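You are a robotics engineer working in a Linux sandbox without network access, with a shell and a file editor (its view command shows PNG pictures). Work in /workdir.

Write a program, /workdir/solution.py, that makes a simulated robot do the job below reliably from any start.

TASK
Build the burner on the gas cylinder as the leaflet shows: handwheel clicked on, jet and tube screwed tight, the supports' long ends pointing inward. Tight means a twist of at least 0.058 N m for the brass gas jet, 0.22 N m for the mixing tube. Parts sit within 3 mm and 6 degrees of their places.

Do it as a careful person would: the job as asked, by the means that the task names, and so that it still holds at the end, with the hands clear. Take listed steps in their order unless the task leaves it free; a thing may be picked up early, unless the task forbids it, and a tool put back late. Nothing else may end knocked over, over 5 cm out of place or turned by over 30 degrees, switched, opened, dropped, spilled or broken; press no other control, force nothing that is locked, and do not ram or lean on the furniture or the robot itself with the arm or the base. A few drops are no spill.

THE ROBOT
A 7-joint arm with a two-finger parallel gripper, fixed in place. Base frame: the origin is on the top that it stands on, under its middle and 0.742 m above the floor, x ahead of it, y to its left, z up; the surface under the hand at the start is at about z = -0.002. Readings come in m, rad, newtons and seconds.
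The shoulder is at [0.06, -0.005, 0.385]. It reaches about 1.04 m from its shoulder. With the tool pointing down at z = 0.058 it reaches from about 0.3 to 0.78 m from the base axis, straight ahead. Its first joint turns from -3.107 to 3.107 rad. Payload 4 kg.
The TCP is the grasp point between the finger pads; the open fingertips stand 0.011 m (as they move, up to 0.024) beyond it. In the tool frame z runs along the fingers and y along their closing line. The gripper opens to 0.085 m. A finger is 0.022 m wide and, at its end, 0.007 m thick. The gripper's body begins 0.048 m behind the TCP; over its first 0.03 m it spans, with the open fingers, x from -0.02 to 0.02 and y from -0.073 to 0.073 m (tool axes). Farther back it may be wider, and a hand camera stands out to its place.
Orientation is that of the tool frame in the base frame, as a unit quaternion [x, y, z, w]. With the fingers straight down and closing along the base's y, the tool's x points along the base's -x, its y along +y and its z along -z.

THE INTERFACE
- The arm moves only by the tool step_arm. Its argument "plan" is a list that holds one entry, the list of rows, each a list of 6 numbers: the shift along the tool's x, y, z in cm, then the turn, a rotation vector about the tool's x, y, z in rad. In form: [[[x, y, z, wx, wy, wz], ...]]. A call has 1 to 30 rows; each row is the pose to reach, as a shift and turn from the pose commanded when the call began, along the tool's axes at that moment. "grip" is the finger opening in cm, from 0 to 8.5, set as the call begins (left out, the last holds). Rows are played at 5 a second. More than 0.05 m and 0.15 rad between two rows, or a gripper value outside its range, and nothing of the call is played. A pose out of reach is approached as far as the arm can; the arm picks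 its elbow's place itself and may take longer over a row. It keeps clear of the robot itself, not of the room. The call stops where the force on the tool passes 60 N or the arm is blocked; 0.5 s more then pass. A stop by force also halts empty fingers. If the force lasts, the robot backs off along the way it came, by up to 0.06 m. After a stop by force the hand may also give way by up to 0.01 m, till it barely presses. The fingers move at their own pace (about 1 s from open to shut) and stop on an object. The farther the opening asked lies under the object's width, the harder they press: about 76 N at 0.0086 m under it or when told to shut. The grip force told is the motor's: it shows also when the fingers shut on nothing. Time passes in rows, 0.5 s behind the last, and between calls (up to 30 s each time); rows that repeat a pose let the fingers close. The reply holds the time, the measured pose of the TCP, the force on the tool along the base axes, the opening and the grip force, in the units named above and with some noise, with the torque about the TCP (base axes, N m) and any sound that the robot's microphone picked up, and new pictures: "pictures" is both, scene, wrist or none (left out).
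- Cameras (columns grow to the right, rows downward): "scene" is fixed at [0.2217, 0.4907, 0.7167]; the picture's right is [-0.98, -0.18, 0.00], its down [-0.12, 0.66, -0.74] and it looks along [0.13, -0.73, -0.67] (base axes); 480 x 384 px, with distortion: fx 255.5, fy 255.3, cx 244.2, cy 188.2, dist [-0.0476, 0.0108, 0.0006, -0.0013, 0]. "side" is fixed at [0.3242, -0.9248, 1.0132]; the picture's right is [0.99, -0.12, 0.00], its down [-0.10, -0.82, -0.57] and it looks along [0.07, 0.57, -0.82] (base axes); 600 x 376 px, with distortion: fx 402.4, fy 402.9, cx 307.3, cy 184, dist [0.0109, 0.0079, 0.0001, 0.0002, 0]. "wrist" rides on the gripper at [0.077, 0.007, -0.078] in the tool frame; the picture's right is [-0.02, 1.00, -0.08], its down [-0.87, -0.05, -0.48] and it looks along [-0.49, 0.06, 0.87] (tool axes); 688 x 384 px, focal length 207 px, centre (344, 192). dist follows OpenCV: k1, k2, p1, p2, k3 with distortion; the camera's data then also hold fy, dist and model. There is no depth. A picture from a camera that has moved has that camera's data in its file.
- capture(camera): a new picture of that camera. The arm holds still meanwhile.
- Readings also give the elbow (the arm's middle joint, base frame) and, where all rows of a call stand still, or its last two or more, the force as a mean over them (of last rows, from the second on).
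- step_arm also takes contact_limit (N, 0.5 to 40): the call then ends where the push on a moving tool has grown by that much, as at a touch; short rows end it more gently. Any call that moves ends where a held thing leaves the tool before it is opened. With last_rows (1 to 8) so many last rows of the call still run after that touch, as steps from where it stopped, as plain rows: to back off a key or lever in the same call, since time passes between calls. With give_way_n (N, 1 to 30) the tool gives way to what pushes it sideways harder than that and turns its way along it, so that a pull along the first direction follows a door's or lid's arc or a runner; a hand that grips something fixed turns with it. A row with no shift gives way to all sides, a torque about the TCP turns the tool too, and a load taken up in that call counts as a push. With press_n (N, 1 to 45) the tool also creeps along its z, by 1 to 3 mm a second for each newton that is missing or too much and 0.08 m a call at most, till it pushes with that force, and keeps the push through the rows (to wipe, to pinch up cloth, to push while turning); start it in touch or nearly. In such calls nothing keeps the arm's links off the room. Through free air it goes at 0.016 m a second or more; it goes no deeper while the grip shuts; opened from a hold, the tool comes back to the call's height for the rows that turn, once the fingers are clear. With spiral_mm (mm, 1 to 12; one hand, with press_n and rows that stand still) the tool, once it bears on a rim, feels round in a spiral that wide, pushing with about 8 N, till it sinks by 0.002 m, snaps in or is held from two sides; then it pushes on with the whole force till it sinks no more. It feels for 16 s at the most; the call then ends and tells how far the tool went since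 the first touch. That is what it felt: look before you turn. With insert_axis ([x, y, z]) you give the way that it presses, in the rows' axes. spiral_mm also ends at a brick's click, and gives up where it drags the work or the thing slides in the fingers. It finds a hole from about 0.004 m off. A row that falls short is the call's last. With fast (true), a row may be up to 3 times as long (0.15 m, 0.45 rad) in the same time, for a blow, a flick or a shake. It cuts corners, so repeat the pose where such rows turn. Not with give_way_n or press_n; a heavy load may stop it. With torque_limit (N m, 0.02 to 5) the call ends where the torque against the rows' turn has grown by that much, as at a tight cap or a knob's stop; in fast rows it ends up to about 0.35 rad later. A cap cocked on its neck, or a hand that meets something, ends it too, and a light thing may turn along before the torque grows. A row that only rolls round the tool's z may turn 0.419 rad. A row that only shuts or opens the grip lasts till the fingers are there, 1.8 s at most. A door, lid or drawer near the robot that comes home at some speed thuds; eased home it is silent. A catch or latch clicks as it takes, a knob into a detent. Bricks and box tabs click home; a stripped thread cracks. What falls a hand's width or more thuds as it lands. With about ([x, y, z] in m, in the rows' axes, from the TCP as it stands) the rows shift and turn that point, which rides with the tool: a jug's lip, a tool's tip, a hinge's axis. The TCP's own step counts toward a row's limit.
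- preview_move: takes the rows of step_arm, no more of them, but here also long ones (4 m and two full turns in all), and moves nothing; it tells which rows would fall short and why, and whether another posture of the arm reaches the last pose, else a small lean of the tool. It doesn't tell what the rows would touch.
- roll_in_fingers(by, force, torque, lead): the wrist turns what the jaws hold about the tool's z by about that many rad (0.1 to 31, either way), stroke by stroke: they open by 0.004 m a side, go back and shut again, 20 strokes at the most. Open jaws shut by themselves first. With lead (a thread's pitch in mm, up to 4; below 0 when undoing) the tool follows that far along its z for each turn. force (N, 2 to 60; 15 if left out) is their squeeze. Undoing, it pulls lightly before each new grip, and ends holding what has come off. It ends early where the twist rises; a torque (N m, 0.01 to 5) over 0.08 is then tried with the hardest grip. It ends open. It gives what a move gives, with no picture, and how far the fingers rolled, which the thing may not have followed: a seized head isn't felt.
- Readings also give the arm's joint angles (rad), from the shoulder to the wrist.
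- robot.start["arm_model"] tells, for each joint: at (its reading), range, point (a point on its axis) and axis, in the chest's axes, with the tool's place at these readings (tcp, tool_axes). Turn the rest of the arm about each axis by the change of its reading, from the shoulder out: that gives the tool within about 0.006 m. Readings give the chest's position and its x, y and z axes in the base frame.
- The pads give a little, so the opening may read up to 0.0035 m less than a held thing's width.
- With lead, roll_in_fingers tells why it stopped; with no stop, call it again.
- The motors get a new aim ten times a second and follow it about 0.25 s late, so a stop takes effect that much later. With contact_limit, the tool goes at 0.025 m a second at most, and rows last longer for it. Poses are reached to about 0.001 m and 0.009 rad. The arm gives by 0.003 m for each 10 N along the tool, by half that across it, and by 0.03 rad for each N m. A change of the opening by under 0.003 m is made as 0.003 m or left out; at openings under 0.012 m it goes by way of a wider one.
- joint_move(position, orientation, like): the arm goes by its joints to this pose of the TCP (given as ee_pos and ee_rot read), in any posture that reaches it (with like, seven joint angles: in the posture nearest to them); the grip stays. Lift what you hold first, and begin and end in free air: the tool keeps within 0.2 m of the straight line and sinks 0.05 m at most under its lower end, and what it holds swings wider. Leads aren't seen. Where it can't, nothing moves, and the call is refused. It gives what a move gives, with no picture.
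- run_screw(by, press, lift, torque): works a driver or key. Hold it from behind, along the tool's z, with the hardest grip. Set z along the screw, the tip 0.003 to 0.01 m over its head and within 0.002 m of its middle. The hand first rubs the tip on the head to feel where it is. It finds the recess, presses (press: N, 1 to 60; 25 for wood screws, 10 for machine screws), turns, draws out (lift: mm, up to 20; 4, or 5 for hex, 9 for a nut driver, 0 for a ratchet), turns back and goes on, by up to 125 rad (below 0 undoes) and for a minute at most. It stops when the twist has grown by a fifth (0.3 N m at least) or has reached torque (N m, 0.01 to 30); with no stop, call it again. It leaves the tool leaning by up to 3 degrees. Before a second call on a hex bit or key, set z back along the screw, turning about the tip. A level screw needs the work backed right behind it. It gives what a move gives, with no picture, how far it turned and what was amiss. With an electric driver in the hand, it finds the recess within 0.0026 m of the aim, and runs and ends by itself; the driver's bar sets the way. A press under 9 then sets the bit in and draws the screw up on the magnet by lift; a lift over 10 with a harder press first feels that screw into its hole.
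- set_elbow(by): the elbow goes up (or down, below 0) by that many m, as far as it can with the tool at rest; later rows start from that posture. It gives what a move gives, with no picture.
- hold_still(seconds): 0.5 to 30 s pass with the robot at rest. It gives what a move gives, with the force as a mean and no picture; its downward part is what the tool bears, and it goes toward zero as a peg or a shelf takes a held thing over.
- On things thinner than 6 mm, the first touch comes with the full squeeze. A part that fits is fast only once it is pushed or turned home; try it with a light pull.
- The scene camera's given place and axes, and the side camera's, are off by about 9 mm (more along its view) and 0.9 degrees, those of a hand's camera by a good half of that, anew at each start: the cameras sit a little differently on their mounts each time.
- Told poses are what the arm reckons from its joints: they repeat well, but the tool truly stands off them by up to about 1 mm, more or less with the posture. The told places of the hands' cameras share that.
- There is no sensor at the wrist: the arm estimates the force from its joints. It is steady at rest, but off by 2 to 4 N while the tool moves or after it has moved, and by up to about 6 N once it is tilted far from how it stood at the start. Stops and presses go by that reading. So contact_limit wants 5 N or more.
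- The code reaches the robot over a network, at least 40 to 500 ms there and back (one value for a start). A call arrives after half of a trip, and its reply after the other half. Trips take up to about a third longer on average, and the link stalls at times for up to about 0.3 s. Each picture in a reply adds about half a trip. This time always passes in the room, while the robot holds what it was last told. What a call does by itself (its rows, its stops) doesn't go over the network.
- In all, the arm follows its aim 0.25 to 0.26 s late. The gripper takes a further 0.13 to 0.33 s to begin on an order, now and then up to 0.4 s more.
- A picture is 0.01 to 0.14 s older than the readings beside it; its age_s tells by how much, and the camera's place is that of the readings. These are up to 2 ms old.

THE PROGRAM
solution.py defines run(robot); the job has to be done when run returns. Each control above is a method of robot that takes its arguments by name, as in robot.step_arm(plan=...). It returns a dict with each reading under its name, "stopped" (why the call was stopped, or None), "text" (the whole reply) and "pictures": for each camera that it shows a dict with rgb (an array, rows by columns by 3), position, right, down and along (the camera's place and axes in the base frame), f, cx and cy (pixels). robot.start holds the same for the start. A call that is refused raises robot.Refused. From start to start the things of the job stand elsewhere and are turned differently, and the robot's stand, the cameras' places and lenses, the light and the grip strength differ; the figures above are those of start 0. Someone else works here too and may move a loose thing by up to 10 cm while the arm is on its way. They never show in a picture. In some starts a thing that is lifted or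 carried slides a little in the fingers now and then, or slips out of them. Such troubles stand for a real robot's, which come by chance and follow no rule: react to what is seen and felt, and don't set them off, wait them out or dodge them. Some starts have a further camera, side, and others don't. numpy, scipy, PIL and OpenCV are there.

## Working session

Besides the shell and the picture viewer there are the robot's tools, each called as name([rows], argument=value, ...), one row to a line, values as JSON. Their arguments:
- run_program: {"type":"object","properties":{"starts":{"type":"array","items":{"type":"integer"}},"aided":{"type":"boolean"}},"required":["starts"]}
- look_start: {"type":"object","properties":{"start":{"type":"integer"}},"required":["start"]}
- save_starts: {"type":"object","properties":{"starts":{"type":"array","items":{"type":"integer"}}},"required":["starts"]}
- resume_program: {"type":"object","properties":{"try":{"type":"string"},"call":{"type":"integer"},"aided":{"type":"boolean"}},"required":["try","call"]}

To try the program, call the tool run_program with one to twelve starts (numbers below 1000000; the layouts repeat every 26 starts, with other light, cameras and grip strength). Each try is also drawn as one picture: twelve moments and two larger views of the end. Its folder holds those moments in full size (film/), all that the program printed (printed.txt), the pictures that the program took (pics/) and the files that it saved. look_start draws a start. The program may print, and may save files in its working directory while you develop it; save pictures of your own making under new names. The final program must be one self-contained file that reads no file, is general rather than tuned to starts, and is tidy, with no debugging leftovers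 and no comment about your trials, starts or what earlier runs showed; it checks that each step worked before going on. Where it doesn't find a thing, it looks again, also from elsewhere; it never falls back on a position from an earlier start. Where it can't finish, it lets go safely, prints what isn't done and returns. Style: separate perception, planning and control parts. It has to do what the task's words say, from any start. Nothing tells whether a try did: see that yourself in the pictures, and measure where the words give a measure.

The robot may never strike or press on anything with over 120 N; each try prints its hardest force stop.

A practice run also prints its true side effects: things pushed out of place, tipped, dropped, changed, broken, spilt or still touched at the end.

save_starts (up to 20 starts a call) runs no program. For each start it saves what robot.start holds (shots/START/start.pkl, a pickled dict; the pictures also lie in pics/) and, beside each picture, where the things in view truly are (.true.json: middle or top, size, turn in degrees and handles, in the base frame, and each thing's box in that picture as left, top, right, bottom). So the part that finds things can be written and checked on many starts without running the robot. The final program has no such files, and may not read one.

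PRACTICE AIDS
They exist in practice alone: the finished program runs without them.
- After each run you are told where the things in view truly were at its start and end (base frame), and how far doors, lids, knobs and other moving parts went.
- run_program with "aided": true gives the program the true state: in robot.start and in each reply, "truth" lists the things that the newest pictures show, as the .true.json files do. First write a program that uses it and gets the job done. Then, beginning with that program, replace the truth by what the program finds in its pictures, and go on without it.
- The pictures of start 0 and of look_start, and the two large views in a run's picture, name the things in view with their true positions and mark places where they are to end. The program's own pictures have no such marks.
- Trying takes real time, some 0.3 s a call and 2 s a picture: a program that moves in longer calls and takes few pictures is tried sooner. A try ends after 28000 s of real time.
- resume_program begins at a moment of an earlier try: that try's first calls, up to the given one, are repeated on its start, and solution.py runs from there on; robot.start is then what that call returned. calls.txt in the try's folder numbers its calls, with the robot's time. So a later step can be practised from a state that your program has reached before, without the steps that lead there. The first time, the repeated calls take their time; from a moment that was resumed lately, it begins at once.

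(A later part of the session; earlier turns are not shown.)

```bash
cd /workdir && cat src/i_find.py src/k_kin.py
```

```text
LIKELY = 0.38  # the merit from which a thing counts as seen
CERTAIN = 0.5


def resting_moves(frame, shape):
    """The freedoms of a thing that rests on a level face."""
    return [slide(EX, 5 * MM), slide(EY, 5 * MM), slide(EZ, 0.5 * MM), swing(EZ, apply(frame, shape.middle), 10 * DEG)]


def free_moves(frame, shape):
    middle = apply(frame, shape.middle)
    return [slide(axis, 5 * MM) for axis in np.eye(3)] + [swing(axis, middle, 5 * DEG) for axis in np.eye(3)]


def best_fit(shape, frames, views, freedoms):
    """The agreement and the frame of the best fit that starts from one of the frames."""
    fitted = [fit(shape, frame, views, freedoms(frame, shape)) for frame in frames]
    return max(((agreement(shape, frame, views), frame) for frame in fitted), key=first)


def best_views(views, points):
    """The three nearest views that show most of the points."""
    showing = [view for view in views if view.shows(view.project(points)).mean() > 0.5]
    return sorted(showing, key=lambda view: norm(view.eye - points[0]))[:3]


def surroundings(rgb, radius):
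    """The tones that the picture would have without things of up to this radius in pixels."""
    return tones_of(cv2.medianBlur(np.ascontiguousarray(rgb), 2 * int(min(1.2 * radius + 8, 120)) + 1))


class Search:
    """Looks in a set of views for one more part of a kind, past the things that the scene already holds."""

    def __init__(self, scene, views, part):
        self.scene, self.part, self.shape = scene, part, part.shape
        others = [thing for thing in scene.things if thing.part not in (part, *TRAY_TOPS) or thing.seat]
        self.views = [view.past(others) for view in views]
        self.chart = Chart(scene.valve[:3, 3], 0.75, 2.5 * MM)
        self.grid = self.chart.grid(scene.level + 0.01)

    def plan(self):
        """The table as seen from straight above, and which cells were seen; the others get the table's colour."""
        total = weights = 0
        for view in self.views:
            rgb, shown = self.chart.draw(view, view.rgb, self.grid)
            drop, distance = view.eye[2] - self.scene.level, norm(self.grid - view.eye)
            weight = (shown & (distance < 2.2 * drop)) * (drop / distance ** 2) ** 3
            total, weights = total + rgb * weight[..., None], weights + weight
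        rgb, seen = (total / np.maximum(weights, 1e-9)[..., None]).astype(np.uint8), weights > 0
        wooden = seen & (self.scene.palette.woodiness(tones_of(rgb)) > WOOD_SHARE)
        rgb[~seen] = (blur(rgb * wooden[..., None], 25) / (blur(wooden, 25)[..., None] + 1e-6))[~seen]
        return rgb, seen

    def patches(self, rgb, seen):
        """For each cell, how much it looks like the middle of a patch of the part's size and colour."""
        radius = self.shape.reach / self.chart.cell
        cue = seen * self.scene.palette.likeness(self.part.colour, tones_of(rgb), surroundings(rgb, radius))
        inner, outer = (blur(cue, sigma) / (blur(seen, sigma) + 0.1) for sigma in (0.4 * radius, 1.1 * radius))
        return inner - outer

    def outlines(self, rgb, seen):
        """For each cell, how well the edges round it match the outline of the part lying flat."""
        edges = edge_maps(2 * vivid(rgb)) * ndimage.binary_erosion(seen)
        best = 0
        for frame in self.part.lying(self.part.rests[0], np.zeros(3), size_of(self.scene.valve), 48):
            points, directions = self.shape.edges(apply(inverse(frame), 2 * EZ), 0.015)
            cells = np.round(apply(frame, points) / self.chart.cell).astype(int)
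            total = np.zeros(seen.shape, np.int32)
            for (column, row, _), direction in zip(cells, edge_bin(np.cross(directions @ frame[:3, :3].T, EZ))):
                total += np.roll(edges[direction], (-row, -column), axis=(0, 1))
            best = np.maximum(best, total / (255 * len(cells)))
        return best - 0.15

    def lies(self, spot):
        """The frames in which the part may lie at a spot: a list for each of its faces and for each surface."""
        scale = size_of(self.scene.valve)
        trays = [thing.part for thing in self.scene.things
                 if thing.part in TRAY_TOPS and thing.distance(spot[None])[0] < 0.01]
        return [self.part.lying(up, spot + height * scale * EZ, scale, 24 if self.part.round else 72)
                for up in self.part.rests for height in [0] + [TRAY_TOPS[tray] for tray in trays]]

    def guesses(self):
        """The lies that the part may be near, place by place, the likeliest first."""
        for block in self.scene.all(BLOCK) if self.part is SUPPORT else ():
            leans = [pose(BLOCK_TOP * MM * EZ, rotation(angle * EZ) @ rotation(-3 * DEG * EY)) for angle in around(2)]
            yield [[block.frame @ slot @ lean for lean in leans] for slot in SLOTS]
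        response = (self.patches if self.part.round else self.outlines)(*self.plan())
        response *= polygon_distance(self.grid[..., :2], self.scene.table) < 0
        spots, strengths = self.chart.peaks(response, self.shape.reach, 6, self.scene.level)
        yield from map(self.lies, spots[strengths > 0.1])

    def colour_match(self, thing, views):
        """How much more of the part's colour the views show inside the thing's outline than round it."""
        matches = []
        for view in views:
            inside = view.cover(thing.hulls(), 0)
            radius = np.sqrt(inside.sum() / np.pi)
            rim = view.cover(thing.hulls(), 2 + int(0.3 * radius)) & ~view.cover(thing.hulls(), 1)
            cue = self.scene.palette.likeness(self.part.colour, view.tones, surroundings(view.rgb, 1.4 * radius))
            shares = [cue[area & view.open_sight].sum() / (1 + np.sum(area & view.open_sight)) for area in (inside, rim)]
            matches.append(shares[0] - shares[1])
        return np.mean(matches)

    def match(self, frames):
        """How well the views bear out the part near one of these frames, and the thing that it then is."""
        points = apply(frames[0], self.shape.filling)
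        views = best_views(self.views, points)
        if not views:
            return 0.0, None
        step, reach = 1.3 * norm(views[0].eye - points[0]) / views[0].focal, min(7 * MM + 0.4 * self.shape.reach, 0.02)
        scanned = scan(self.shape, frames, lattice((EX, reach, step), (EY, reach, step)), views)
        edges, frame = best_fit(self.shape, [frame for _, frame in scanned[:4]], views, resting_moves)
        leaning = best_fit(self.shape, [frame], views, free_moves)
        if leaning[0] > edges + 0.1:
            edges, frame = leaning
        if np.mean(self.scene.distance(apply(frame, self.shape.filling)) < MM) > 0.4:
            return 0.0, None
        thing = Thing(self.shape, frame, part=self.part)
        return 0.7 * edges + 0.3 * self.colour_match(thing, views), thing

    def find(self):
        """The thing, or None."""
        best = (LIKELY, None)
        for lies in self.guesses():
            best = max(best, *map(self.match, lies), key=first)
            if best[0] > CERTAIN:
                break
        return best[1]


def take_stock(scene, views):
    """Looks afresh for everything loose."""
    scene.forget(scene.loose())
    for rank, part in enumerate(KIT):
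        if len(scene.all(part)) <= KIT[:rank].count(part):
            scene.things += filter(None, [Search(scene, views, part).find()])


def look_again(scene, views, thing):
    """Brings a thing and the parts next to it up to date; gives the thing as it is now, or None."""
    near = [other for other in scene.loose() if norm(other.middle - thing.middle) < 0.15 and other.part not in TRAY_TOPS]
    current = None
    for other in sorted(near, key=lambda other: KIT.index(other.part)):
        scene.forget([other])
        found = Search(scene, views, other.part).find()
        scene.things += filter(None, [found or other is not thing and other])
        current = found if other is thing else current
    return current


def across(view, point):
    """Two directions across the line of sight to the point."""
    return axes_from(point - view.eye, view.pose[:3, 0]).T[:2]


def final_sighting(part, frame, view):
    """The part's frame as a view from just before the grasp corrects it, or None if it isn't there."""
    sideways = across(view, apply(frame, part.shape.middle))
    _, found = scan(part.shape, [frame], lattice(*[(way, 3 * MM, 0.75 * MM) for way in sideways]), [view])[0]
    found = fit(part.shape, found, [view], [slide(way, 2 * MM) for way in sideways], windows=(2, 1.5, 1.2))
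    return found if agreement(part.shape, found, [view]) > 0.25 else None


def edge_on_frame(shape, frame, view, pinch, moves):
    """A flat part held by its faces shows as a strip, of which only the two ends tell how it has slid."""
    points = apply(frame, shape.corners * (1, 0, 1))
    ends = points[np.argsort(view.project(points)[:, 1])[[0, -1]]]
    outward = unit(view.project(ends) - view.project(pinch))
    misses = list(map(view.first_edge, view.project(ends), outward, (28, 15)))
    equations = np.column_stack([*pixel_shifts(view, ends, outward, moves), misses, (1, 1)])
    return moved(frame, moves, robust_step([equations], 100, np.zeros(len(moves))))


def frame_in_hand(part, frame, view):
    """Where a held part is in the tool frame, given where it should be: it may have slid or swung between the pads."""
    x, y, z = view.tool[:3, :3].T
    pinch, expected = apply(view.tool, (fingertip(view.gap) - 6 * MM) * EZ), view.tool @ frame
    give = [slide(y, 0.5 * MM), swing(x, pinch, 0.7 * DEG), swing(z, pinch, 0.7 * DEG)]

    def slips(length, angle):
        return [slide(x, length), slide(z, length), swing(y, pinch, angle)]

    if part is SUPPORT and abs(frame[1, 1]) > 0.5:
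        _, lined_up = scan(part.shape, [turned(expected, angle * DEG * x, pinch) for angle in (-1, -0.5, 0, 0.5, 1)],
                           lattice((y, MM, MM / 3)), [view])[0]
        lined_up = fit(part.shape, lined_up, [view], give, windows=(1.5, 1.2))
        return inverse(view.tool) @ edge_on_frame(part.shape, lined_up, view, pinch, slips(3 * MM, 3 * DEG))

    def merit(result):
        shift, turn = difference(expected, result[1])
        return result[0] - 0.04 * np.sqrt(norm(shift) / (5 * MM) + norm(turn) / (3 * DEG))

    swung = [turned(expected, angle * DEG * y, pinch) for angle in range(-28, 29, 4)]
    scanned = sorted(scan(part.shape, swung, lattice((x, 12 * MM, MM), (z, 12 * MM, MM)), [view]), key=merit)
    fits = [best_fit(part.shape, [start], [view], lambda *_: give + slips(MM, DEG))
            for _, start in [(0, expected), *scanned[-4:]]]
    return inverse(view.tool) @ max(fits, key=merit)[1]


def frame_on_burner(part, home, views):
    """The frame of a part that sits on its place or askew over it, or None."""
    x, y, z = rigid(home)[:3, :3].T
    match, frame = best_fit(part.shape, [shifted(home, rise * MM * z) for rise in (0, 3, 6)], views, free_moves)
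    if match < 0.45:
        leans = [np.zeros(3)] + [tilt * DEG * (x * np.cos(angle) + y * np.sin(angle))
                                 for tilt in (10, 20) for angle in around(8)]
        scanned = scan(part.shape, [shifted(turned(home, lean), part.stroke / 2 * z) for lean in leans],
                       lattice((x, 6 * MM, 2 * MM), (y, 6 * MM, 2 * MM), (z, part.stroke / 2 + 4 * MM, 2 * MM)), views)
        askew = best_fit(part.shape, [frame for _, frame in scanned[:4]], views, free_moves)
        if askew[0] > match + 0.1:
            match, frame = askew
    return frame if match > 0.3 else None


# ======================================================================================
# Planning
# ======================================================================================

class Kinematics:
    """The arm's chain, built from the model that the robot reports."""

    def __init__(self, start):
        model = start["arm_model"]
        chest = np.array(start["chest position"])
        self.rest = np.array(model["at"])
        self.low, self.high = np.array(model["range"]).T
        self.points = np.array(model["point"]) + chest
        self.axes = unit(model["axis"])
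        tool_axes = Rotation.from_matrix(np.array(model["tool_axes"]).T).as_matrix()
        self.tool = pose(np.array(model["tcp"]) + chest, tool_axes)
        self.shoulder = self.points[1]
        self.upper_arm = norm(self.points[3] - self.points[1])
        self.forearm = norm(self.points[5] - self.points[3])
        self.hand = norm(self.tool[:3, 3] - self.points[5])

    def chain(self, joints):
        """The tool's pose, and a point on each joint's axis with its direction."""
        turn, shift = np.eye(3), np.zeros(3)
        points, axes = np.empty((7, 3)), np.empty((7, 3))
        for k in range(7):
            points[k], axes[k] = turn @ self.points[k] + shift, turn @ self.axes[k]
            turn = turn @ rotation(self.axes[k] * (joints[k] - self.rest[k]))
            shift = points[k] - turn @ self.points[k]
        return pose(shift, turn) @ self.tool, points, axes

    def follow(self, target, seed):
        """The joint angles near the seed that reach the target with the upper arm's roll kept, or None."""
        joints = np.array(seed, float)
        for _ in range(25 if self.elbow_angle(target) else 0):
            tool, points, axes = self.chain(joints)
            shift, turn = difference(tool, target)
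            error = np.r_[shift, 0.3 * turn]
            if norm(error) < 0.3 * MM:
                return joints if self.margin(joints) > 0.03 else None
            jacobian = np.vstack([np.cross(axes, tool[:3, 3] - points).T, 0.3 * axes.T]) * (1, 1, 0, 1, 1, 1, 1)
            step = jacobian.T @ np.linalg.solve(jacobian @ jacobian.T + 1e-5 * np.eye(6), error)
            joints += step * min(1.0, 0.5 / np.abs(step).max())
        return None

    def margin(self, joints):
        """How far the joints are from the nearest end of their ranges."""
        return min((joints - self.low).min(), (self.high - joints).min())

    def elbow_angle(self, target):
        """The bend of the elbow that the target asks for, or None beyond its range."""
        reach = norm(target[:3, 3] - self.hand * target[:3, 2] - self.shoulder)
        cosine = (reach ** 2 - self.upper_arm ** 2 - self.forearm ** 2) / (2 * self.upper_arm * self.forearm)
        return np.arccos(cosine) if np.cos(self.high[3] - 0.04) < cosine < np.cos(0.35) else None

    def postures(self, target):
        """The elbow-up postures that reach the target, one for each way the wrist can bend."""
        elbow = self.elbow_angle(target)
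        if elbow is None:
            return []
        wrist = target[:3, 3] - self.hand * target[:3, 2] - self.shoulder
        lean = np.arctan2(norm(wrist[:2]), wrist[2]) - np.arctan2(
            self.forearm * np.sin(elbow), self.upper_arm + self.forearm * np.cos(elbow))
        found = []
        for side in (1, -1):
            joints = np.array([azimuth(wrist), lean, 0, elbow, 0, 0, 0])
            tool, _, axes = self.chain(joints)
            hinge = side * unit(np.cross(tool[:3, 2], target[:3, 2]))
            joints[4] = np.arctan2(np.cross(axes[5], hinge) @ axes[4], axes[5] @ hinge)
            joints[5] = side * angle_between(tool[:3, 2], target[:3, 2])
            tool, _, axes = self.chain(joints)
            joints[6] = difference(tool, target)[1] @ axes[6]
            found.append(self.follow(target, joints))
        return sorted((joints for joints in found if joints is not None), key=lambda joints: abs(joints[4]))
```

```bash
cd /workdir && cat src/l_plan.py src/m_arm.py
```

```text
class Setback(Exception):
    """A step didn't work; the message says what was seen or felt."""


Hold = collections.namedtuple("Hold", "part grip frame")  # frame: the part in the tool frame
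Berth = collections.namedtuple("Berth", "cost frame way free loaded")  # postures just off the part's frame
Transfer = collections.namedtuple("Transfer", "cost hold pick place")

WIDE_OPEN = 0.085
GRIP_PLAY = 14 * MM  # how much wider than a part the fingers come and go
STANDOFF = 0.05  # where the straight approach to a part begins
STEEPEST = 66 * DEG
PAD_HALF_WIDTH = 11 * MM
SIGHT_LINE = unit((-0.38, -0.04, 0.92))  # from the camera, between the open fingers, in the tool frame
JOINT_LEVERS = np.array([0.8, 0.8, 0.6, 0.6, 0.3, 0.33, 0.1])


@functools.cache
def hand_points(gap_mm):
    """Points all over the hand, in the tool frame, and the room that each of them wants."""
    hulls = finger_hulls(gap_mm * MM) + WRIST_HULLS
    points = np.vstack(hulls + [np.linspace(a, b, 5) for hull in hulls for a, b in itertools.combinations(hull, 2)])
    margins = 0.5 * MM + 0.025 * (fingertip(gap_mm * MM) - points[:, 2])
    cells = np.where(margins < 0.9 * MM, 3 * MM, 12 * MM)[:, None]
    kept = np.unique(np.round(points / cells) * cells, axis=0, return_index=True)[1]
    return points[kept], margins[kept]


def backed(tool, distance):
    return tool @ pose(-distance * EZ)


def width_of(hold):
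    return hold.grip.width * size_of(hold.frame)


def opening_for(hold):
    return min(width_of(hold) + hold.grip.skew + GRIP_PLAY, WIDE_OPEN)


def least_cost(hold, frames):
    """What it costs at least to hold a part like this in one of the frames: for the grip and the hand's tilt."""
    rises = (np.array(frames) @ inverse(hold.frame))[:, 2]
    tilts = np.arccos(np.clip(-rises[:, 2], -1, 1))
    return hold.grip.cost + np.min((tilts / (40 * DEG)) ** 2 + (rises[:, 1] / 0.25) ** 2)


def shortest_way(postures, clear):
    """The stops on the quickest way from the first posture to the second that is clear throughout, or None."""
    postures = np.array(postures[:2] + list(filter(clear, postures[2:])))
    lengths = 0.3 + np.abs(postures[:, None] - postures).max(axis=2)

    @functools.cache
    def blocked(leg):
        a, b = postures[list(leg)]
        return not all(map(clear, np.linspace(a, b, 2 + int(norm((a - b) * JOINT_LEVERS) / 0.015))))

    while True:
        totals, onward = dijkstra(lengths, indices=1, return_predecessors=True)
        if np.isinf(totals[0]):
            return None
        way = [0]
        while way[-1] != 1:
            way.append(onward[way[-1]])
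        leg = next(filter(blocked, itertools.pairwise(way)), None)
        if leg is None:
            return list(postures[way[1:]])
        lengths[leg] = lengths[leg[::-1]] = np.inf


def hold_with(part, scale, grip, axes, lean):
    """The hold with these tool axes (in the part's frame); a leaning hand pinches with its pads' lower corners."""
    aside = max(PAD_HALF_WIDTH - grip.reach / max(2 * abs(np.sin(lean)), 1e-6), 0)
    depth = (grip.reach * scale - (PAD_HALF_WIDTH - aside) * abs(np.sin(lean))) / np.cos(lean)
    on_pad = np.array([-np.sign(lean) * aside, 0, fingertip(grip.width * scale) - depth])
    return Hold(part, grip, pose(on_pad, axes.T * scale) @ pose(-grip.point))


def fouls_part(hold):
    """Whether the hand would meet the part elsewhere than at the pinch."""
    shut, wide = width_of(hold) + hold.grip.skew, opening_for(hold)
    for gap, back, least in ((shut, 0, -1.5 * MM), (wide, 0, MM), (wide, 0.02, MM)):
        points = apply(inverse(hold.frame), hand_points(round(gap / MM))[0] - back * EZ)
        if hold.part.shape.distance(points).min() < least:
            return True
    return False


def holds(thing):
    """Each hold that can be had on the thing as it lies, with the frames of the thing that allow it."""
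    spins = thing.part.spins(thing.frame)
    for grip, side, angle in itertools.product(thing.part.grips, (1, -1), around(40)):
        line = side * grip.line
        approach = rotation(angle * line) @ (-EX if line[2] else -EZ)
        axes = np.column_stack([np.cross(line, approach), line, approach])
        by_lean = collections.defaultdict(list)
        for frame in spins:
            rises = rigid(frame)[2, :3] @ axes
            if -rises[2] > np.cos(STEEPEST) and abs(rises[1]) < 0.55:
                by_lean[round(np.arctan2(rises[0], -rises[2]) / (3 * DEG))].append(frame)
        for lean, frames in by_lean.items():
            yield hold_with(thing.part, size_of(thing.frame), grip, axes, lean * 3 * DEG), frames


class Planner:
    """Chooses postures, routes and grasps that keep clear of what the scene holds."""

    def __init__(self, kinematics, scene):
        self.kinematics, self.scene = kinematics, scene
        self.variety = 0.0  # raised after a setback, so that the next try is made another way
        self.chance = np.random.default_rng(0)

    def whim(self):
        return self.variety * self.chance.random()

    def room(self, joints, gap, hold=None, ignored=None, headroom=0.0):
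        """How much room each point of the arm has to spare."""
        tool, pivots, _ = self.kinematics.chain(joints)
        hand, margins = hand_points(round(gap / MM))
        arm = np.vstack([np.linspace(apply(tool, -0.18 * EZ), pivots[5], 4), np.linspace(pivots[5], pivots[3], 8)])
        load = apply(tool @ hold.frame, hold.part.shape.corners) if hold else np.zeros((0, 3))
        points = np.vstack([apply(tool, hand), arm, load])
        distances = np.minimum(self.scene.distance(points, ignored), points[:, 2] - self.scene.floor - headroom)
        return distances - np.r_[margins, np.full(len(arm), 0.055), np.zeros(len(load))]

    def strain(self, joints):
        """A cost for postures near the ends of the joints' ranges, or with the wrist straight or wound up."""
        return (ramp(self.kinematics.margin(joints), 0.4, 0) + ramp(abs(joints[5]), 0.45, 0.1)
                + 0.3 * abs(joints[4]) + 0.03 * abs(joints[6]))

    def waypoints(self, joints):
        """Postures that may lie on the way to or from this one: above it, behind it, aside, and drawn in."""
        tool = self.kinematics.chain(joints)[0]
        offsets = [height * EZ for height in (0.05, 0.12, 0.2, 0.3)] + [-0.08 * tool[:3, 2]]
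        offsets += [0.1 * heading(angle) + height * EZ for angle in around(4) for height in (0.04, 0.22)]
        near = [self.kinematics.follow(shifted(tool, offset), joints) for offset in offsets]
        reared = [joints - angle * np.eye(7)[1] for angle in (0.15, 0.35)]
        drawn_in = [np.r_[joints[0], 0.15, 0, 1.35, wrist, joints[6]] for wrist in (joints[4:6], (0, 1.4))]
        return [posture for posture in near + reared + drawn_in if posture is not None]

    def route(self, start, goal, gap, hold):
        """The postures to pass through, ending with the goal; farther from its ends, a route keeps more room."""
        ends = np.array([self.kinematics.chain(joints)[0][:3, 3] for joints in (start, goal)])
        spare = np.array([self.room(joints, gap, hold).min() for joints in (start, goal)]) - 2 * MM

        def roomy(ample, joints):
            offsets = ends - self.kinematics.chain(joints)[0][:3, 3]
            headroom = np.clip(norm(offsets[:, :2]).min() - 0.06, 0, self.scene.headroom)
            return self.room(joints, gap, hold, headroom=headroom).min() > min(ample, *(spare + 0.15 * norm(offsets)))

        postures = [start, goal, *self.waypoints(start), *self.waypoints(goal)]
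        for ample in (30 * MM, 12 * MM, 3 * MM):
            if stops := shortest_way(postures, functools.partial(roomy, ample)):
                return stops
        raise Setback("there is no clear way for the arm")

    def lookouts(self, joints, camera, point, distance, slant, earlier=(), apart=0.0):
        """Postures that show a point from about this slant, seen from it apart from the earlier views; best first."""
        now = self.kinematics.chain(joints)[0]
        leans = [np.zeros(3)] + [tilt * DEG * heading(angle) for tilt in (18, 36, 54) for angle in around(10)]
        choices = []
        for lean, roll in itertools.product(leans, around(12)):
            axes = rotation(lean) @ axes_from(-EZ, heading(roll))
            sight = axes @ SIGHT_LINE
            tool = pose(point - distance * sight - axes @ camera.mount[:3, 3], axes)
            if all(angle_between(sight, point - view.eye) > apart for view in earlier):
                cost = (norm(lean) / (40 * DEG)) ** 2 + ((angle_between(sight, -EZ) - slant) / (15 * DEG)) ** 2
                choices.append((cost + 0.2 * norm((axes - now[:3, :3]).ravel()) + self.whim(), tool))
        found = []
        for cost, tool in sorted(choices, key=first):
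            for posture in self.kinematics.postures(tool):
                if (not self.scene.hides(point, apply(tool, camera.mount[:3, 3]))
                        and self.room(posture, WIDE_OPEN, headroom=self.scene.headroom / 4).min() > 0.015):
                    found.append((cost + self.strain(posture) + 0.25 * np.abs(posture - joints).max(), posture))
            if len(found) >= 10:
                break
        return [posture for _, posture in sorted(found, key=first)]

    def showing(self, joints, camera, hold):
        """A posture near this one in which the camera sees the held part against the bare table."""

        def merit(posture):
            tool = self.kinematics.chain(posture)[0]
            eye, end = apply(tool, [camera.mount[:3, 3], hold.frame[:3, 3]])
            sight = end + np.outer(np.arange(0, 0.4, 0.01), unit(end - eye))
            room = min(self.room(posture, width_of(hold), hold).min(), 0.02)
            bare = self.scene.distance(sight[sight[:, 2] > self.scene.level]).min(initial=0.04)
            return 10 * room + bare - 0.02 * np.abs(posture - joints).max()

        return max([joints, *self.waypoints(joints)], key=merit)

    def berth(self, hold, frame, way, ignored):
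        """How the hand gets to a part in this frame, empty along its fingers and loaded along the way; or None."""
        tool, shut, wide = frame @ inverse(hold.frame), width_of(hold), opening_for(hold)
        if apply(tool, hand_points(round(wide / MM))[0])[:, 2].min() < self.scene.floor:
            return None
        steps = [(tool, wide), (tool, shut), (shifted(tool, way / 2), shut), (backed(tool, STANDOFF / 2), wide),
                 (backed(tool, STANDOFF), wide), (shifted(tool, way), shut)]
        for posture in self.kinematics.postures(tool):
            cost, postures = least_cost(hold, [frame]) + self.whim(), []
            for target, gap in steps:
                joints = self.kinematics.follow(target, posture)
                room = None if joints is None else self.room(joints, gap, ignored=ignored)
                if room is None or room.min() < 0:
                    break
                cost += (self.strain(joints) + np.sum(ramp(room, 0.025, 0) ** 2) / 40) / len(steps)
                postures.append(joints)
            else:
                return Berth(cost, frame, way, *postures[-2:])
        return None

    def best_berth(self, hold, frames, way, ignored):
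        berths = (self.berth(hold, frame, way, ignored) for frame in frames
                  if angle_between((frame @ inverse(hold.frame))[:3, 2], -EZ) < STEEPEST)
        return min(filter(None, berths), key=first, default=None)

    def way_off(self, thing):
        """The shift that takes a thing clear of its seat, or up from the table and out from under the cylinder."""
        if thing.seat:
            return unit(thing.frame[:3, 2]) * (thing.part.stroke + 0.025)
        outward = (thing.middle - self.scene.valve[:3, 3]) * (1, 1, 0)
        low = thing.middle[2] < self.scene.level + 0.04
        return STANDOFF * EZ + low * max(0.145 - norm(outward), 0) * unit(outward)

    def options(self, thing):
        """Each hold on the thing, with its least cost and a function that works out its berth when first asked."""

        def berth(hold, frames):
            return not fouls_part(hold) and self.best_berth(hold, frames, self.way_off(thing), thing)

        return [(least_cost(hold, frames), hold, functools.cache(functools.partial(berth, hold, frames)))
                for hold, frames in holds(thing)]

    def transfer(self, options, goal, ignored):
        """The best of the options that takes a thing to where the goal is, in one hold; or None."""
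        frames = goal.part.spins(goal.frame)
        choices = [(least + least_cost(hold, frames), hold, pick) for least, hold, pick in options
                   if hold.grip.fits or not goal.seat]
        best = None
        for least, hold, pick in sorted(choices, key=first):
            if best and least > best.cost - 0.5:
                break
            if place := pick() and self.best_berth(hold, frames, self.way_off(goal), ignored):
                found = Transfer(pick().cost + place.cost, hold, pick(), place)
                best = min(best or found, found, key=first)
        return best

    def fitting(self, thing, seat):
        """The transfer of the thing straight onto its seat, or None."""
        goal = Thing(thing.shape, self.scene.valve @ seat.start, part=thing.part, seat=seat)
        return self.transfer(self.options(thing), goal, thing)

    def free_spots(self, ignored):
        """A few roomy spots on the table within easy reach."""
        points = ROOM.grid(self.scene.level + 0.01)
        easy = np.abs(norm(points[..., :2]) - 0.55) < 0.17
        merit = np.zeros(easy.shape)
        merit[easy] = np.minimum(self.scene.distance(points[easy], ignored, 0.2), 0.2)
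        merit[easy] -= 0.2 * np.abs(norm(points[easy, :2]) - 0.55)
        return ROOM.peaks(merit, 0.06, 4, self.scene.level)[0]

    def detour(self, thing, seat):
        """A transfer to a free spot, where the thing lies fit to be put on, or at least on a better face."""
        part, options = thing.part, self.options(thing)
        lies_on = np.argmin([angle_between(up, thing.frame[2, :3]) for up in part.rests])
        for (rank, up), spot in itertools.product(enumerate(part.rests), self.free_spots(thing)):
            for frame in sorted(part.lying(up, spot, size_of(thing.frame), 8), key=lambda frame: frame[:3, 2] @ spot):
                laid = Thing(part.shape, frame, part=part)
                there = self.transfer(options, laid, thing)
                if there and (rank < lies_on or self.fitting(laid, seat)):
                    return there
        return None

    def resting_places(self, hold, tool):
        """Berths for laying the held part on a free spot: on one of its faces, or else just as it is held."""
        part = hold.part
        for up, spot in itertools.product([*part.rests, unit((tool @ hold.frame)[2, :3])], self.free_spots(None)):
            frames = [spun for frame in part.lying(up, spot, size_of(hold.frame), 4) for spun in part.spins(frame)]
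            yield from filter(None, [self.best_berth(hold, frames, STANDOFF * EZ, None)])

    def screwing(self, thing):
        """The hold from straight above and its berth, with the wrist wound back for turning clockwise."""
        part = thing.part
        hold = hold_with(part, size_of(thing.frame), part.grips[0], axes_from(-EZ, EX), 0.0)
        berths = filter(None, (self.berth(hold, frame, STANDOFF * EZ, thing) for frame in part.spins(thing.frame)))
        berth = min(berths, key=lambda berth: berth.cost + abs(berth.free[6] - 1.3), default=None)
        if berth is None:
            raise Setback(f"the hand can't get over the {part.name}")
        return hold, berth


# ======================================================================================
# Control
# ======================================================================================

ROWS_PER_SECOND = 5
STILL = [0.0] * 6
TOUCH = 8.0  # newtons at which a careful move ends
YIELD = 0.25 * MM  # how far the arm gives for each newton
HOME = 2.5 * MM  # a part that stops less short of its place than this is home
CLICK_TRAVEL = 8 * MM  # a part that clicks on is under way once it is this near


class Refusal(Setback):
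    """The robot wouldn't make a move."""


class Arm:
    """The robot's controls, in poses of the base frame. A call that loses the held part raises a Setback."""

    def __init__(self, robot, kinematics):
        self.robot, self.kinematics, self.reading = robot, kinematics, robot.start
        self.camera = Camera(self.reading, self.picture())
        self.hold = None

    @property
    def pose(self):
        return tool_pose(self.reading)

    @property
    def joints(self):
        return np.array(self.reading["joint angles"])

    @property
    def gap(self):
        return float(np.clip(self.reading["finger_gap"], 0, WIDE_OPEN))

    def picture(self):
        return self.robot.capture(camera="wrist")["pictures"]["wrist"]

    def look(self):
        return View(self.picture(), self.camera, self.gap)

    def call(self, control, **arguments):
        """Runs one control; gives why it stopped, or None."""
        try:
            self.reading = control(**arguments)
        except self.robot.Refused as refusal:
            raise Refusal(f"the robot refused a move: {refusal}") from None
        if self.hold and self.gap < max(width_of(self.hold) - 5 * MM, 1.5 * MM):
            part, self.hold = self.hold.part, None
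            raise Setback(f"the {part.name} isn't in the fingers")
        return self.reading["stopped"]

    def move(self, target, speed=0.08, **options):
        """Goes straight to the target; gives why it stopped, or None."""
        path = straight_path(pose(), inverse(self.pose) @ target, speed / ROWS_PER_SECOND, 0.14)
        rows = [np.r_[100 * step[:3, 3], rotation_vector(step[:3, :3])].tolist() for step in path]
        return self.call(self.robot.step_arm, plan=[rows[:30]], **options)

    def settle(self, target):
        """Takes out what little the arm is off the target."""
        for _ in range(3):
            shift, turn = difference(self.pose, target)
            if norm(shift) < 0.25 * MM and norm(turn) < 0.25 * DEG:
                break
            self.move(target)

    def hop(self, joints):
        tool = self.kinematics.chain(joints)[0]
        stopped = self.call(self.robot.joint_move, position=tool[:3, 3].tolist(), like=joints.tolist(),
                            orientation=Rotation.from_matrix(tool[:3, :3]).as_quat().tolist())
        if norm(difference(self.pose, tool)[0]) > 0.01:
            raise Setback(f"the arm stopped on its way: {stopped}")

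    def swing(self, goal, stretch=1.2):
        """Goes to a posture by the joints, in stretches short enough to be taken straight."""
        start = self.joints
        for joints in np.linspace(start, goal, 2 + int(np.abs(goal - start)[:6].max() / stretch))[1:]:
            try:
                self.hop(joints)
            except Refusal:
                if stretch < 0.2:
                    raise
                self.swing(joints, stretch / 3)

    def roll(self, angle):
        self.call(self.robot.step_arm, plan=[[[0, 0, 0, 0, 0, angle * k / 4] for k in (1, 2, 3, 4, 4)]])

    def rest(self, seconds):
        self.call(self.robot.hold_still, seconds=seconds)

    def open(self, gap):
        self.hold = None
        if abs(gap - self.gap) > 3 * MM:
            self.call(self.robot.step_arm, plan=[[STILL]], grip=float(100 * gap))

    def shut(self, hold):
        self.hold = hold
        self.call(self.robot.step_arm, plan=[[STILL]], grip=0.0)

    def press(self, direction, force, seconds, **options):
        axis = self.pose[:3, :3].T @ unit(direction)
        return self.call(self.robot.step_arm, plan=[[STILL] * (seconds * ROWS_PER_SECOND)], press_n=force,
                         insert_axis=axis.tolist(), **options)

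    def feel_to(self, target, way, beyond=0.0):
        """Goes gently to the target, coming from along the way, until it touches; gives how far short it is."""
        way = unit(way)
        if self.short_of(target, way) < 12 * MM or not self.move(shifted(target, 8 * MM * way), contact_limit=TOUCH):
            self.move(shifted(target, -beyond * way), speed=0.012, contact_limit=TOUCH)
        return self.short_of(target, way)

    def short_of(self, target, way):
        return difference(target, self.pose)[0] @ unit(way)

    def ease_off(self, way, force):
        """Takes back a push of this force."""
        self.move(shifted(self.pose, force * YIELD * unit(way)))

    def back_away(self):
        self.move(backed(self.pose, STANDOFF), contact_limit=2 * TOUCH)

    def let_go(self):
        self.open(opening_for(self.hold))
        self.back_away()

    def grasp(self, hold, frame, way):
        """Takes the part that lies in this frame, and draws it clear along the way."""
        tool = frame @ inverse(hold.frame)
        if self.feel_to(tool, -tool[:3, 2]) > 4 * MM:
            raise Setback(f"the fingers met something before they were round the {hold.part.name}")
        if self.reading["stopped"]:
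            self.ease_off(EZ, TOUCH / 2)
        self.shut(hold._replace(frame=inverse(self.pose) @ frame))
        if self.gap > width_of(hold) + hold.grip.skew + 2.5 * MM:
            self.open(opening_for(hold))
            raise Setback(f"the {hold.part.name} sits askew in the fingers")
        self.move(shifted(self.pose, way), speed=0.05)

    def lay(self, frame):
        """Lays the held part down in this frame, or where it first bears."""
        self.feel_to(frame @ inverse(self.hold.frame), EZ)
        self.let_go()

    def insert(self, frame, clicks):
        """Slides the held part along its axis into this frame; gives whether it went home."""
        tool, way = frame @ inverse(self.hold.frame), unit(frame[:3, 2])
        mouth = shifted(tool, (self.hold.part.stroke + 5 * MM) * way)
        self.move(mouth, contact_limit=TOUCH)
        self.settle(mouth)
        self.move(shifted(tool, -1.5 * MM * way), speed=0.012, contact_limit=TOUCH)
        if self.short_of(tool, way) > (CLICK_TRAVEL if clicks else HOME):
            self.press(-way, TOUCH, 2, spiral_mm=6)
        if clicks:
            return self.short_of(tool, way) < CLICK_TRAVEL and self.click(way)
        home = self.short_of(tool, way) < HOME
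        self.ease_off(way, TOUCH / 2)
        return home

    def click(self, way):
        """Pushes against the way, harder and harder, until a snap is heard; gives whether it was."""
        force = TOUCH
        while "snap" not in self.reading["text"] and force < 44:
            force += 12
            self.press(-way, force, 2)
        heard = "snap" in self.reading["text"]
        self.ease_off(way, force)
        return heard

    def screw(self, hold, frame, thread):
        """Screws the part in this frame down from above, until the twist has risen to the thread's torque."""
        tool = frame @ inverse(hold.frame)
        if self.feel_to(tool, EZ) > 3 * MM:
            raise Setback(f"the fingers met something before they were round the {hold.part.name}")
        self.settle(tool)
        while self.short_of(tool, EZ) > -thread.travel - 3 * MM:
            before = self.pose
            stopped = self.call(self.robot.roll_in_fingers, by=20, force=15, torque=thread.torque, lead=thread.pitch / MM)
            if stopped and "torque asked" in stopped:
                self.open(opening_for(hold))
                return self.back_away()
            if self.short_of(before, EZ) > -0.2 * MM:
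                break
        raise Setback(f"the {hold.part.name} didn't get tight")
```

```bash
cd /workdir && cat src/p_job.py dev/hook.py dev/build.sh dev/sb.sh dev/show.sh dev/ed.py; ls dev
```

```text
# ======================================================================================
# The job
# ======================================================================================

ATTEMPTS = 8
EASILY_KNOCKED = (CAP, SUPPORT)  # these are checked once more at the end
TROUBLES = (Setback, ValueError, IndexError, cv2.error)  # a fit that breaks down counts as a setback, too


class Scout:
    """Takes the camera round the table and keeps the scene up to date."""

    def __init__(self, arm, planner, scene):
        self.arm, self.planner, self.scene = arm, planner, scene
        self.rounds = 0

    def travel(self, goal, gap=None):
        """Goes to a posture by a clear route, with the fingers at this opening if one is given."""
        if gap:
            self.arm.open(gap)
        for joints in self.planner.route(self.arm.joints, goal, self.arm.gap, self.arm.hold):
            self.arm.swing(joints)

    def view_of(self, point, distance, slant, earlier=(), apart=0.0):
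        """A list with one new view of the point, from farther off if need be, or none if the arm can't get one."""
        for extra in (0, 0.06, 0.14):
            lookouts = self.planner.lookouts(self.arm.joints, self.arm.camera, point, distance + extra, slant, earlier, apart)
            for joints in lookouts[:3]:
                with contextlib.suppress(Setback):
                    self.travel(joints)
                    self.arm.open(WIDE_OPEN)
                    return [self.arm.look()]
        return []

    def views_of(self, point, distance, slant, count, apart):
        views = []
        for _ in range(count):
            views += self.view_of(point, distance, slant, views, apart)
        if not views:
            raise Setback("the camera can't be brought near enough")
        return views

    def panorama(self):
        """Four views from where the hand is, a quarter turn apart."""
        self.arm.open(WIDE_OPEN)
        quarter = np.copysign(90 * DEG, self.arm.joints[6])
        views = [self.arm.look()]
        for _ in range(3):
            self.arm.roll(float(quarter))
            views.append(self.arm.look())
        return views

    def overview(self, middle):
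        """Views of the table from high up, all round a point, and each time from other places."""
        self.rounds += 1
        phase = azimuth(middle) + (5 + 25 * self.rounds) * DEG
        spots = [np.r_[middle[:2], self.scene.level] + 0.3 * heading(phase + angle) for angle in around(6)]
        views = [view for spot in spots for view in self.view_of(spot, 0.48, 18 * DEG)]
        return views or [self.arm.look()]

    def survey(self):
        """Finds the table, the cylinder, the leaflet and the kit, and measures the camera's mount on the way."""
        scene, camera = self.scene, self.arm.camera
        views = self.panorama()
        calibrate_on_pads(camera, views[:2])
        scene.palette = Palette(views)
        scene.set_table(find_table(views, scene.palette))
        valve = self.seek("cylinder", views, self.arm.pose, lambda: find_cylinder(views, scene.palette, scene.table))
        views += self.overview(valve[:3, 3])
        cylinder = Thing(CYLINDER, measure_valve(camera, views, valve))
        scene.things.append(cylinder)
        leaflet = self.seek("leaflet", views, valve, lambda: find_leaflet(views, scene.palette, scene.table, scene.things))
        scene.things.append(Thing(LEAFLET, leaflet, margin=0.01))
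        scene.floor = 0.15
        close = self.views_of(cylinder.frame[:3, 3], 0.2, 40 * DEG, 5, 35 * DEG)
        cylinder.frame = scene.valve = calibrate(camera, views + close, cylinder.frame)
        scene.level = apply(scene.valve, -FLANGE_HEIGHT * MM * EZ)[2]
        take_stock(scene, views)
        if len(scene.loose()) < len(KIT):
            take_stock(scene, views + self.overview(valve[:3, 3]))
        scene.floor, scene.headroom = scene.level, 0.14

    def seek(self, name, views, middle, find):
        """What the finder gives; as long as that is nothing, views from round the middle are added."""
        for _ in range(3):
            found = find()
            if found is not None:
                return found
            views += self.overview(middle[:3, 3])
        raise Setback(f"the {name} wasn't found")

    def locate(self, part):
        """The loose parts of this kind, measured from close by."""
        for _ in range(4):
            known = [thing for thing in self.scene.loose() if thing.part is part]
            if not known:
                take_stock(self.scene, self.overview(self.scene.valve[:3, 3]))
                continue
            spot = known[0].middle
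            views = self.views_of(spot, 0.15 + 1.2 * part.shape.reach, 28 * DEG, 2, 30 * DEG)
            found = look_again(self.scene, views, known[0])
            if found and norm(found.middle - spot) < 0.07:
                return [thing for thing in self.scene.loose() if thing.part is part and norm(thing.middle - spot) < 0.07]
        raise Setback(f"the {part.name} wasn't found")

    def inspect(self, seat):
        """The part that is on or over the seat, or None."""
        part, home = seat.part, self.scene.valve @ seat.frame
        views = self.views_of(apply(home, part.shape.middle), 0.15 + 1.2 * part.shape.reach, 45 * DEG, 2, 40 * DEG)
        frame = frame_on_burner(part, home, views)
        self.scene.forget([thing for thing in self.scene.things if thing.seat is seat])
        return None if frame is None else self.scene.put(part, frame, seat)


def sits_at(thing, frame, rise=0.0):
    """Whether the thing is in this frame, or up to so much short of it."""
    x, y, z = apply(inverse(frame), thing.middle) - thing.shape.middle
    axes = (2,) if thing.part.round else (0, 2)
    return (np.hypot(x, y) < 2.8 * MM and -2.5 * MM < z < rise + 2 * MM
            and all(angle_between(thing.frame[:3, k], frame[:3, k]) < 6 * DEG for k in axes))


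class Builder:
    """Puts the parts on the burner one by one, and checks each before it goes on."""

    def __init__(self, robot):
        kinematics = Kinematics(robot.start)
        self.scene = Scene()
        self.planner = Planner(kinematics, self.scene)
        self.arm = Arm(robot, kinematics)
        self.scout = Scout(self.arm, self.planner, self.scene)
        self.rest_posture = self.arm.joints
        self.approached = set()  # the seats to which a part has been brought
        self.done = set()

    def pick(self, thing, transfer):
        self.scout.travel(transfer.pick.free, opening_for(transfer.hold))
        frame = final_sighting(thing.part, transfer.pick.frame, self.arm.look())
        if frame is None:
            raise Setback(f"the {thing.part.name} isn't where it was")
        self.arm.grasp(transfer.hold, frame, transfer.pick.way)
        self.scene.forget([thing])

    def measure_hold(self):
        hold = self.arm.hold
        self.arm.hold = hold._replace(frame=frame_in_hand(hold.part, hold.frame, self.arm.look()))

    def lay_down(self, berth):
        self.scout.travel(berth.loaded)
        self.scene.put(self.arm.hold.part, berth.frame)
        self.arm.lay(berth.frame)

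    def fetch(self, seat, misplaced):
        """Takes the seat's part in a hold fit for putting it on, laying it anew if need be; gives the berth."""
        for _ in range(4):
            things = [misplaced] if misplaced else self.scout.locate(seat.part)
            direct = [(transfer.cost, thing, transfer) for thing in things
                      if (transfer := self.planner.fitting(thing, seat))]
            if direct:
                _, thing, transfer = min(direct, key=first)
                self.pick(thing, transfer)
                return transfer.place
            transfer = self.planner.detour(things[0], seat)
            if transfer is None:
                break
            self.pick(things[0], transfer)
            self.lay_down(transfer.place)
            misplaced = None
        raise Setback(f"no hold was found on the {seat.part.name}")

    def put_on(self, seat, berth):
        self.scout.travel(berth.loaded)
        self.approached.add(seat)
        for _ in range(2):
            self.measure_hold()
            if self.arm.insert(berth.frame, seat.clicks):
                self.scene.put(seat.part, berth.frame, seat)
                return self.arm.let_go()
            self.arm.move(shifted(berth.frame @ inverse(self.arm.hold.frame), berth.way), speed=0.04)
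        raise Setback(f"the {seat.part.name} didn't go home")

    def tighten(self, seat):
        thing = self.scene.put(seat.part, self.scene.valve @ seat.start, seat)
        hold, berth = self.planner.screwing(thing)
        self.scout.travel(berth.free, opening_for(hold))
        self.arm.screw(hold, berth.frame, seat.thread)

    def install(self, seat):
        """One attempt at a step of the leaflet; after a setback at the seat, it first looks at what the seat holds."""
        home = self.scene.valve @ seat.frame
        thing = self.scout.inspect(seat) if seat in self.approached else None
        if seat.clicks or not (thing and sits_at(thing, home, seat.thread.travel if seat.thread else 0)):
            self.put_on(seat, self.fetch(seat, thing))
        if seat.thread:
            self.tighten(seat)
        if not self.in_place(seat):
            raise Setback(f"the {seat.part.name} doesn't sit in its place")

    def in_place(self, seat):
        thing = self.scout.inspect(seat)
        return thing and sits_at(thing, self.scene.valve @ seat.frame)

    def empty_hand(self):
        """Lays down what the hand holds: on a free spot if it can, or else straight below."""
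        for berth in self.planner.resting_places(self.arm.hold, self.arm.pose):
            with contextlib.suppress(Setback):
                self.lay_down(berth)
            if not self.arm.hold:
                return
        frame = self.arm.pose @ self.arm.hold.frame
        self.arm.lay(shifted(frame, (self.scene.level - frame[2, 3]) * EZ))

    def recover(self):
        """Gets the hand empty and free."""
        with contextlib.suppress(*TROUBLES):
            self.arm.rest(1.5)
            if self.arm.hold:
                self.empty_hand()
        with contextlib.suppress(*TROUBLES):
            if self.planner.room(self.arm.joints, self.arm.gap).min() < 0.01:
                self.arm.back_away()

    def do_step(self, seat):
        self.done.discard(seat)
        for attempt in range(ATTEMPTS):
            self.planner.variety = 0.5 * attempt
            try:
                self.install(seat)
                return self.done.add(seat)
            except TROUBLES as trouble:
                print(f"Setback: {trouble}.")
                self.recover()
        raise Setback(f"the {seat.part.name} couldn't be put on")

    def build(self):
        self.scout.survey()
        for seat in SEATS:
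            self.do_step(seat)
        for seat in SEATS:
            if seat.part in EASILY_KNOCKED and not self.in_place(seat):
                self.do_step(seat)

    def withdraw(self):
        with contextlib.suppress(*TROUBLES):
            self.scout.travel(self.rest_posture)


def run(robot):
    builder = Builder(robot)
    try:
        builder.build()
        print("The burner is built.")
    except TROUBLES as trouble:
        missing = [seat.part.name for seat in SEATS if seat not in builder.done]
        print(f"Stopped: {trouble}. Not done: {', '.join(missing) or 'the last check'}.")
    builder.withdraw()


# ---- dev hook ----
import pickle as _pk, time as _time, traceback as _tb
np.set_printoptions(precision=3,suppress=True,linewidth=200)
LOG=[]; TRUTH={}; _F=open('trace.txt','w'); _print=print; NOTES=[]; ROBOT=None
def tr(*a): _print('#%d t%.0f c%.0f'%(len(LOG)-1,ROBOT.t if ROBOT else 0,_time.process_time()),*a,file=_F,flush=True)
def print(*a): tr('>>>',*a); NOTES.append('#%d %s'%(len(LOG)-1,' '.join(map(str,a)).replace('Setback: the ','')[:70]))
def r1(x): return np.round(np.asarray(x,float),1)
class Rec:
    def __init__(s,r):
        s._r=r; s.start=r.start; s.Refused=r.Refused; LOG.append(('start',{},s._pack(r.start))); s.t=0
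    def _pack(s,o):
        o=dict(o); o['pictures']={k:dict(v,rgb=cv2.imencode('.png',np.asarray(v['rgb']))[1]) for k,v in (o.get('pictures') or {}).items() if k=='wrist'}; return o
    def __getattr__(s,n):
        def f(**k):
            try: o=getattr(s._r,n)(**k)
            except s.Refused as e:
                LOG.append((n,k,str(e))); tr('REFUSED',n,str(e)[:200]); raise
            LOG.append((n,k,s._pack(o))); s.t=o.get('time') or s.t
            if n=='capture':
                for nm in {t['name'] for t in o.get('truth') or []}: TRUTH[nm]=[t for t in o['truth'] if t['name']==nm]
            ex=[l for l in o['text'].split('\n') if 'stops so far' not in l and l.split(':')[0] not in ('time','ee_pos','ee_rot','contact_force','mean force','torque','finger_gap','finger_force','joint angles','elbow','chest position','chest axes',"joints allow a turn about the tool's z of")]
            if ex and n!='capture': tr('   ',n,' | '.join(ex).replace('the force on the tool changed by as much as was asked','TOUCH')[:150],o.get('contact_force'))
            if s.t>2500: raise RuntimeError('too long')
            return o
        return f
def dif(part,a,b):
    "shift of the middle (mm) and tilt (deg) from frame a to frame b"
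    ax=2 if part.round else 0
    return '%s %.1fdeg'%(r1((apply(b,part.shape.middle)-apply(a,part.shape.middle))/MM),max(angle_between(a[:3,k],b[:3,k]) for k in (2,ax))/DEG)
def vs_truth(part,frame):
    ts=[truth_thing(t,size_of(frame)) for n,tt in TRUTH.items() if NAMES.get(n) is part for t in tt]
    return ' err '+dif(part,min(ts,key=lambda t:norm(t.middle-apply(frame,part.shape.middle))).frame,frame) if ts else ''
def wrap_(owner,name,say):
    f=owner[name] if isinstance(owner,dict) else getattr(owner,name)
    def g(*a,**k):
        r=f(*a,**k)
        try: m=say(r,*a)
        except Exception: m=_tb.format_exc()[-300:]
        if m: tr(name,m)
        return r
    owner.__setitem__(name,g) if isinstance(owner,dict) else setattr(owner,name,g)
def say_tf(r): 
    return 'None' if r is None else 'grip %d cost %.1f %.1f tilts %s'%(r.hold.part.grips.index(r.hold.grip),r.pick.cost,r.place.cost,[round(angle_between((b.frame@inverse(r.hold.frame))[:3,2],-EZ)/DEG) for b in (r.pick,r.place)])
STATES={}
def snap(b):
    sc=b.scene; STATES[len(LOG)-1]=dict(mount=b.arm.camera.mount,valve=sc.valve,level=sc.level,table=sc.table,pal=(sc.palette.room,sc.palette.table),leaflet=sc.things[2].frame,things=[(t.part.name,t.frame,t.seat and SEATS.index(t.seat)) for t in sc.things if t.part])
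def hooks(G):
    wrap_(G,'take_stock',lambda r,sc,v:' '.join('%s%s'%(t.part.name.split()[-1][:3],np.round(t.middle[:2],2)) for t in sc.loose()))
    wrap_(G,'look_again',lambda r,sc,v,t:t.part.name+(' NONE' if not r else ' %d views ag %.2f at %s moved %s%s'%(len(v),agreement(r.shape,r.frame,v),r.middle,dif(t.part,t.frame,r.frame),vs_truth(t.part,r.frame))))
    wrap_(G,'final_sighting',lambda r,p,f,v:'NONE'+vs_truth(p,f) if r is None else 'ag %.2f %s%s'%(agreement(p.shape,r,[v]),dif(p,f,r),vs_truth(p,r)))
    wrap_(G,'frame_in_hand',lambda r,p,f,v:STATES.update({('hand',len(LOG)-1):(p.name,f,r)}) or 'gap %.1f ag %.2f>%.2f %s%s was%s'%(v.gap/MM,agreement(p.shape,v.tool@f,[v]),agreement(p.shape,v.tool@r,[v]),dif(p,f,r),vs_truth(p,v.tool@r),vs_truth(p,v.tool@f)))
    wrap_(G,'frame_on_burner',lambda r,p,h,v:STATES.update({('seat',len(LOG)-1):(p.name,h,r)}) or p.name+(' NONE'+vs_truth(p,h) if r is None else ' ag %.2f %s%s'%(agreement(p.shape,r,v),dif(p,h,r),vs_truth(p,r))))
    wrap_(Arm,'insert',lambda r,a,f,c:'%s at %s F %s'%(r,dif(a.hold.part,f,a.pose@a.hold.frame),a.reading['contact_force']))
    wrap_(Arm,'press',lambda r,a,d,f,s:'%g N at %s'%(f,r1(a.pose[:3,3]/MM)))
    wrap_(Planner,'detour',lambda r,*a:say_tf(r))
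    wrap_(Scout,'locate',lambda r,s,p:snap(BUILDER))
    wrap_(Scout,'survey',lambda r,s:snap(BUILDER) or 'valve %s %.3f level %.1f'%(s.scene.valve[:3,3],size_of(s.scene.valve),s.scene.level/MM))
    wrap_(Builder,'do_step',lambda r,b,s:snap(b) or '===== '+s.part.name)
    wrap_(Builder,'__init__',lambda r,b,rb:G.update(BUILDER=b))
    pk=Builder.pick
    def pick(b,t,tf): tr('pick',t.part.name,say_tf(tf)); return pk(b,t,tf)
    Builder.pick=pick
hooks(globals())
_run=run
def run(robot):
    global ROBOT
    ROBOT=Rec(robot)
    try: _run(ROBOT)
    except Exception: tr(_tb.format_exc()); _print(_tb.format_exc()[-400:])
    _print('t%.0f c%.0f'%(ROBOT.t,_time.process_time()),'; '.join(NOTES[:3]+NOTES[3:][-1:]),len(NOTES))
    _pk.dump(LOG,open('log.pkl','wb')); _pk.dump(STATES,open('states.pkl','wb'))
#!/bin/bash
# build.sh [extra.py ...]: no argument = final program
cd /workdir
if [ $# -eq 0 ]; then cat src/*.py > solution.py; else
( cat src/*.py; echo; sed -n '/^NAMES=/,/return Thing(sh/p' dev/lib.py; for f in "$@"; do cat dev/$f; done; cat dev/hook.py ) > solution.py; fi
python -m py_compile solution.py && wc -l solution.py
#!/bin/bash
# sb.sh RUN [before] : setbacks with context
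for d in /workdir/runs/$1*; do grep -q ">>> S\|REFUSED\|Trace" $d/trace.txt && { echo "== ${d##*/}"; grep -B${2:-2} ">>> S\|REFUSED\|Trace" $d/trace.txt | grep -v '^--' | sed 's/  */ /g; s/; the commanded pose.*got//' | cut -c1-170; }; done; true
#!/bin/bash
# show.sh RUN_START sed-range [width]
sed 's/  */ /g; s/; the commanded pose.*\(got\|one\)//; s/\[ /[/g; s/ \]/]/g; s/deg/d/g; s/final_sighting/fs/; s/look_again/la/; s/frame_in_hand/fih/; s/frame_on_burner/fob/; s/ 2 views//; s/ c[0-9]* / /; s/Setback: //' /workdir/runs/${1/_/_start}/trace.txt | sed -n "$2" | cut -c1-${3:-200}
def sub(f,a,b):
    f='/workdir/'+f; s=open(f).read(); assert s.count(a)==1,(f,a,s.count(a)); open(f,'w').write(s.replace(a,b))
def between(f,a,b,new):
    f='/workdir/'+f; s=open(f).read(); assert s.count(a)==1,(f,a,s.count(a)); i=s.index(a); j=s.index(b,i+1) if b else len(s); open(f,'w').write(s[:i]+new+s[j:])
base0.py
base1.py
build.sh
c1.py
corr0.npy
cyl0.pkl
ed.py
hook.py
lib.py
m1.py
m2.py
m3.py
m4.py
m5.py
m_scene0.png
m_scene1.png
m_scene2.png
m_side0.png
m_side1.png
m_side2.png
m_wrist0.png
m_wrist1.png
m_wrist2.png
meas.py
mont.py
none.py
pp.sh
pv.py
sb.sh
show.sh
slides.py
survey.py
survey.txt
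t1.py
t10.py
t11.py
t12.py
t13.py
t14.py
t15.py
t16.py
t17.py
t18.py
t19.py
t2.py
t20.py
t21.py
t22.py
t23.py
t24.py
t25.py
t26.py
t27.py
t28.py
t29.py
t3.py
t30.py
t31.py
t4.py
t5.py
t6.py
t7.py
t8.py
t9.py
tri.py
v.png
v2.png
x0.py
x1.py
x2.py
x3.py
x4.py
x5.py
x6.py
x7.py
y0.py
y1.py
```

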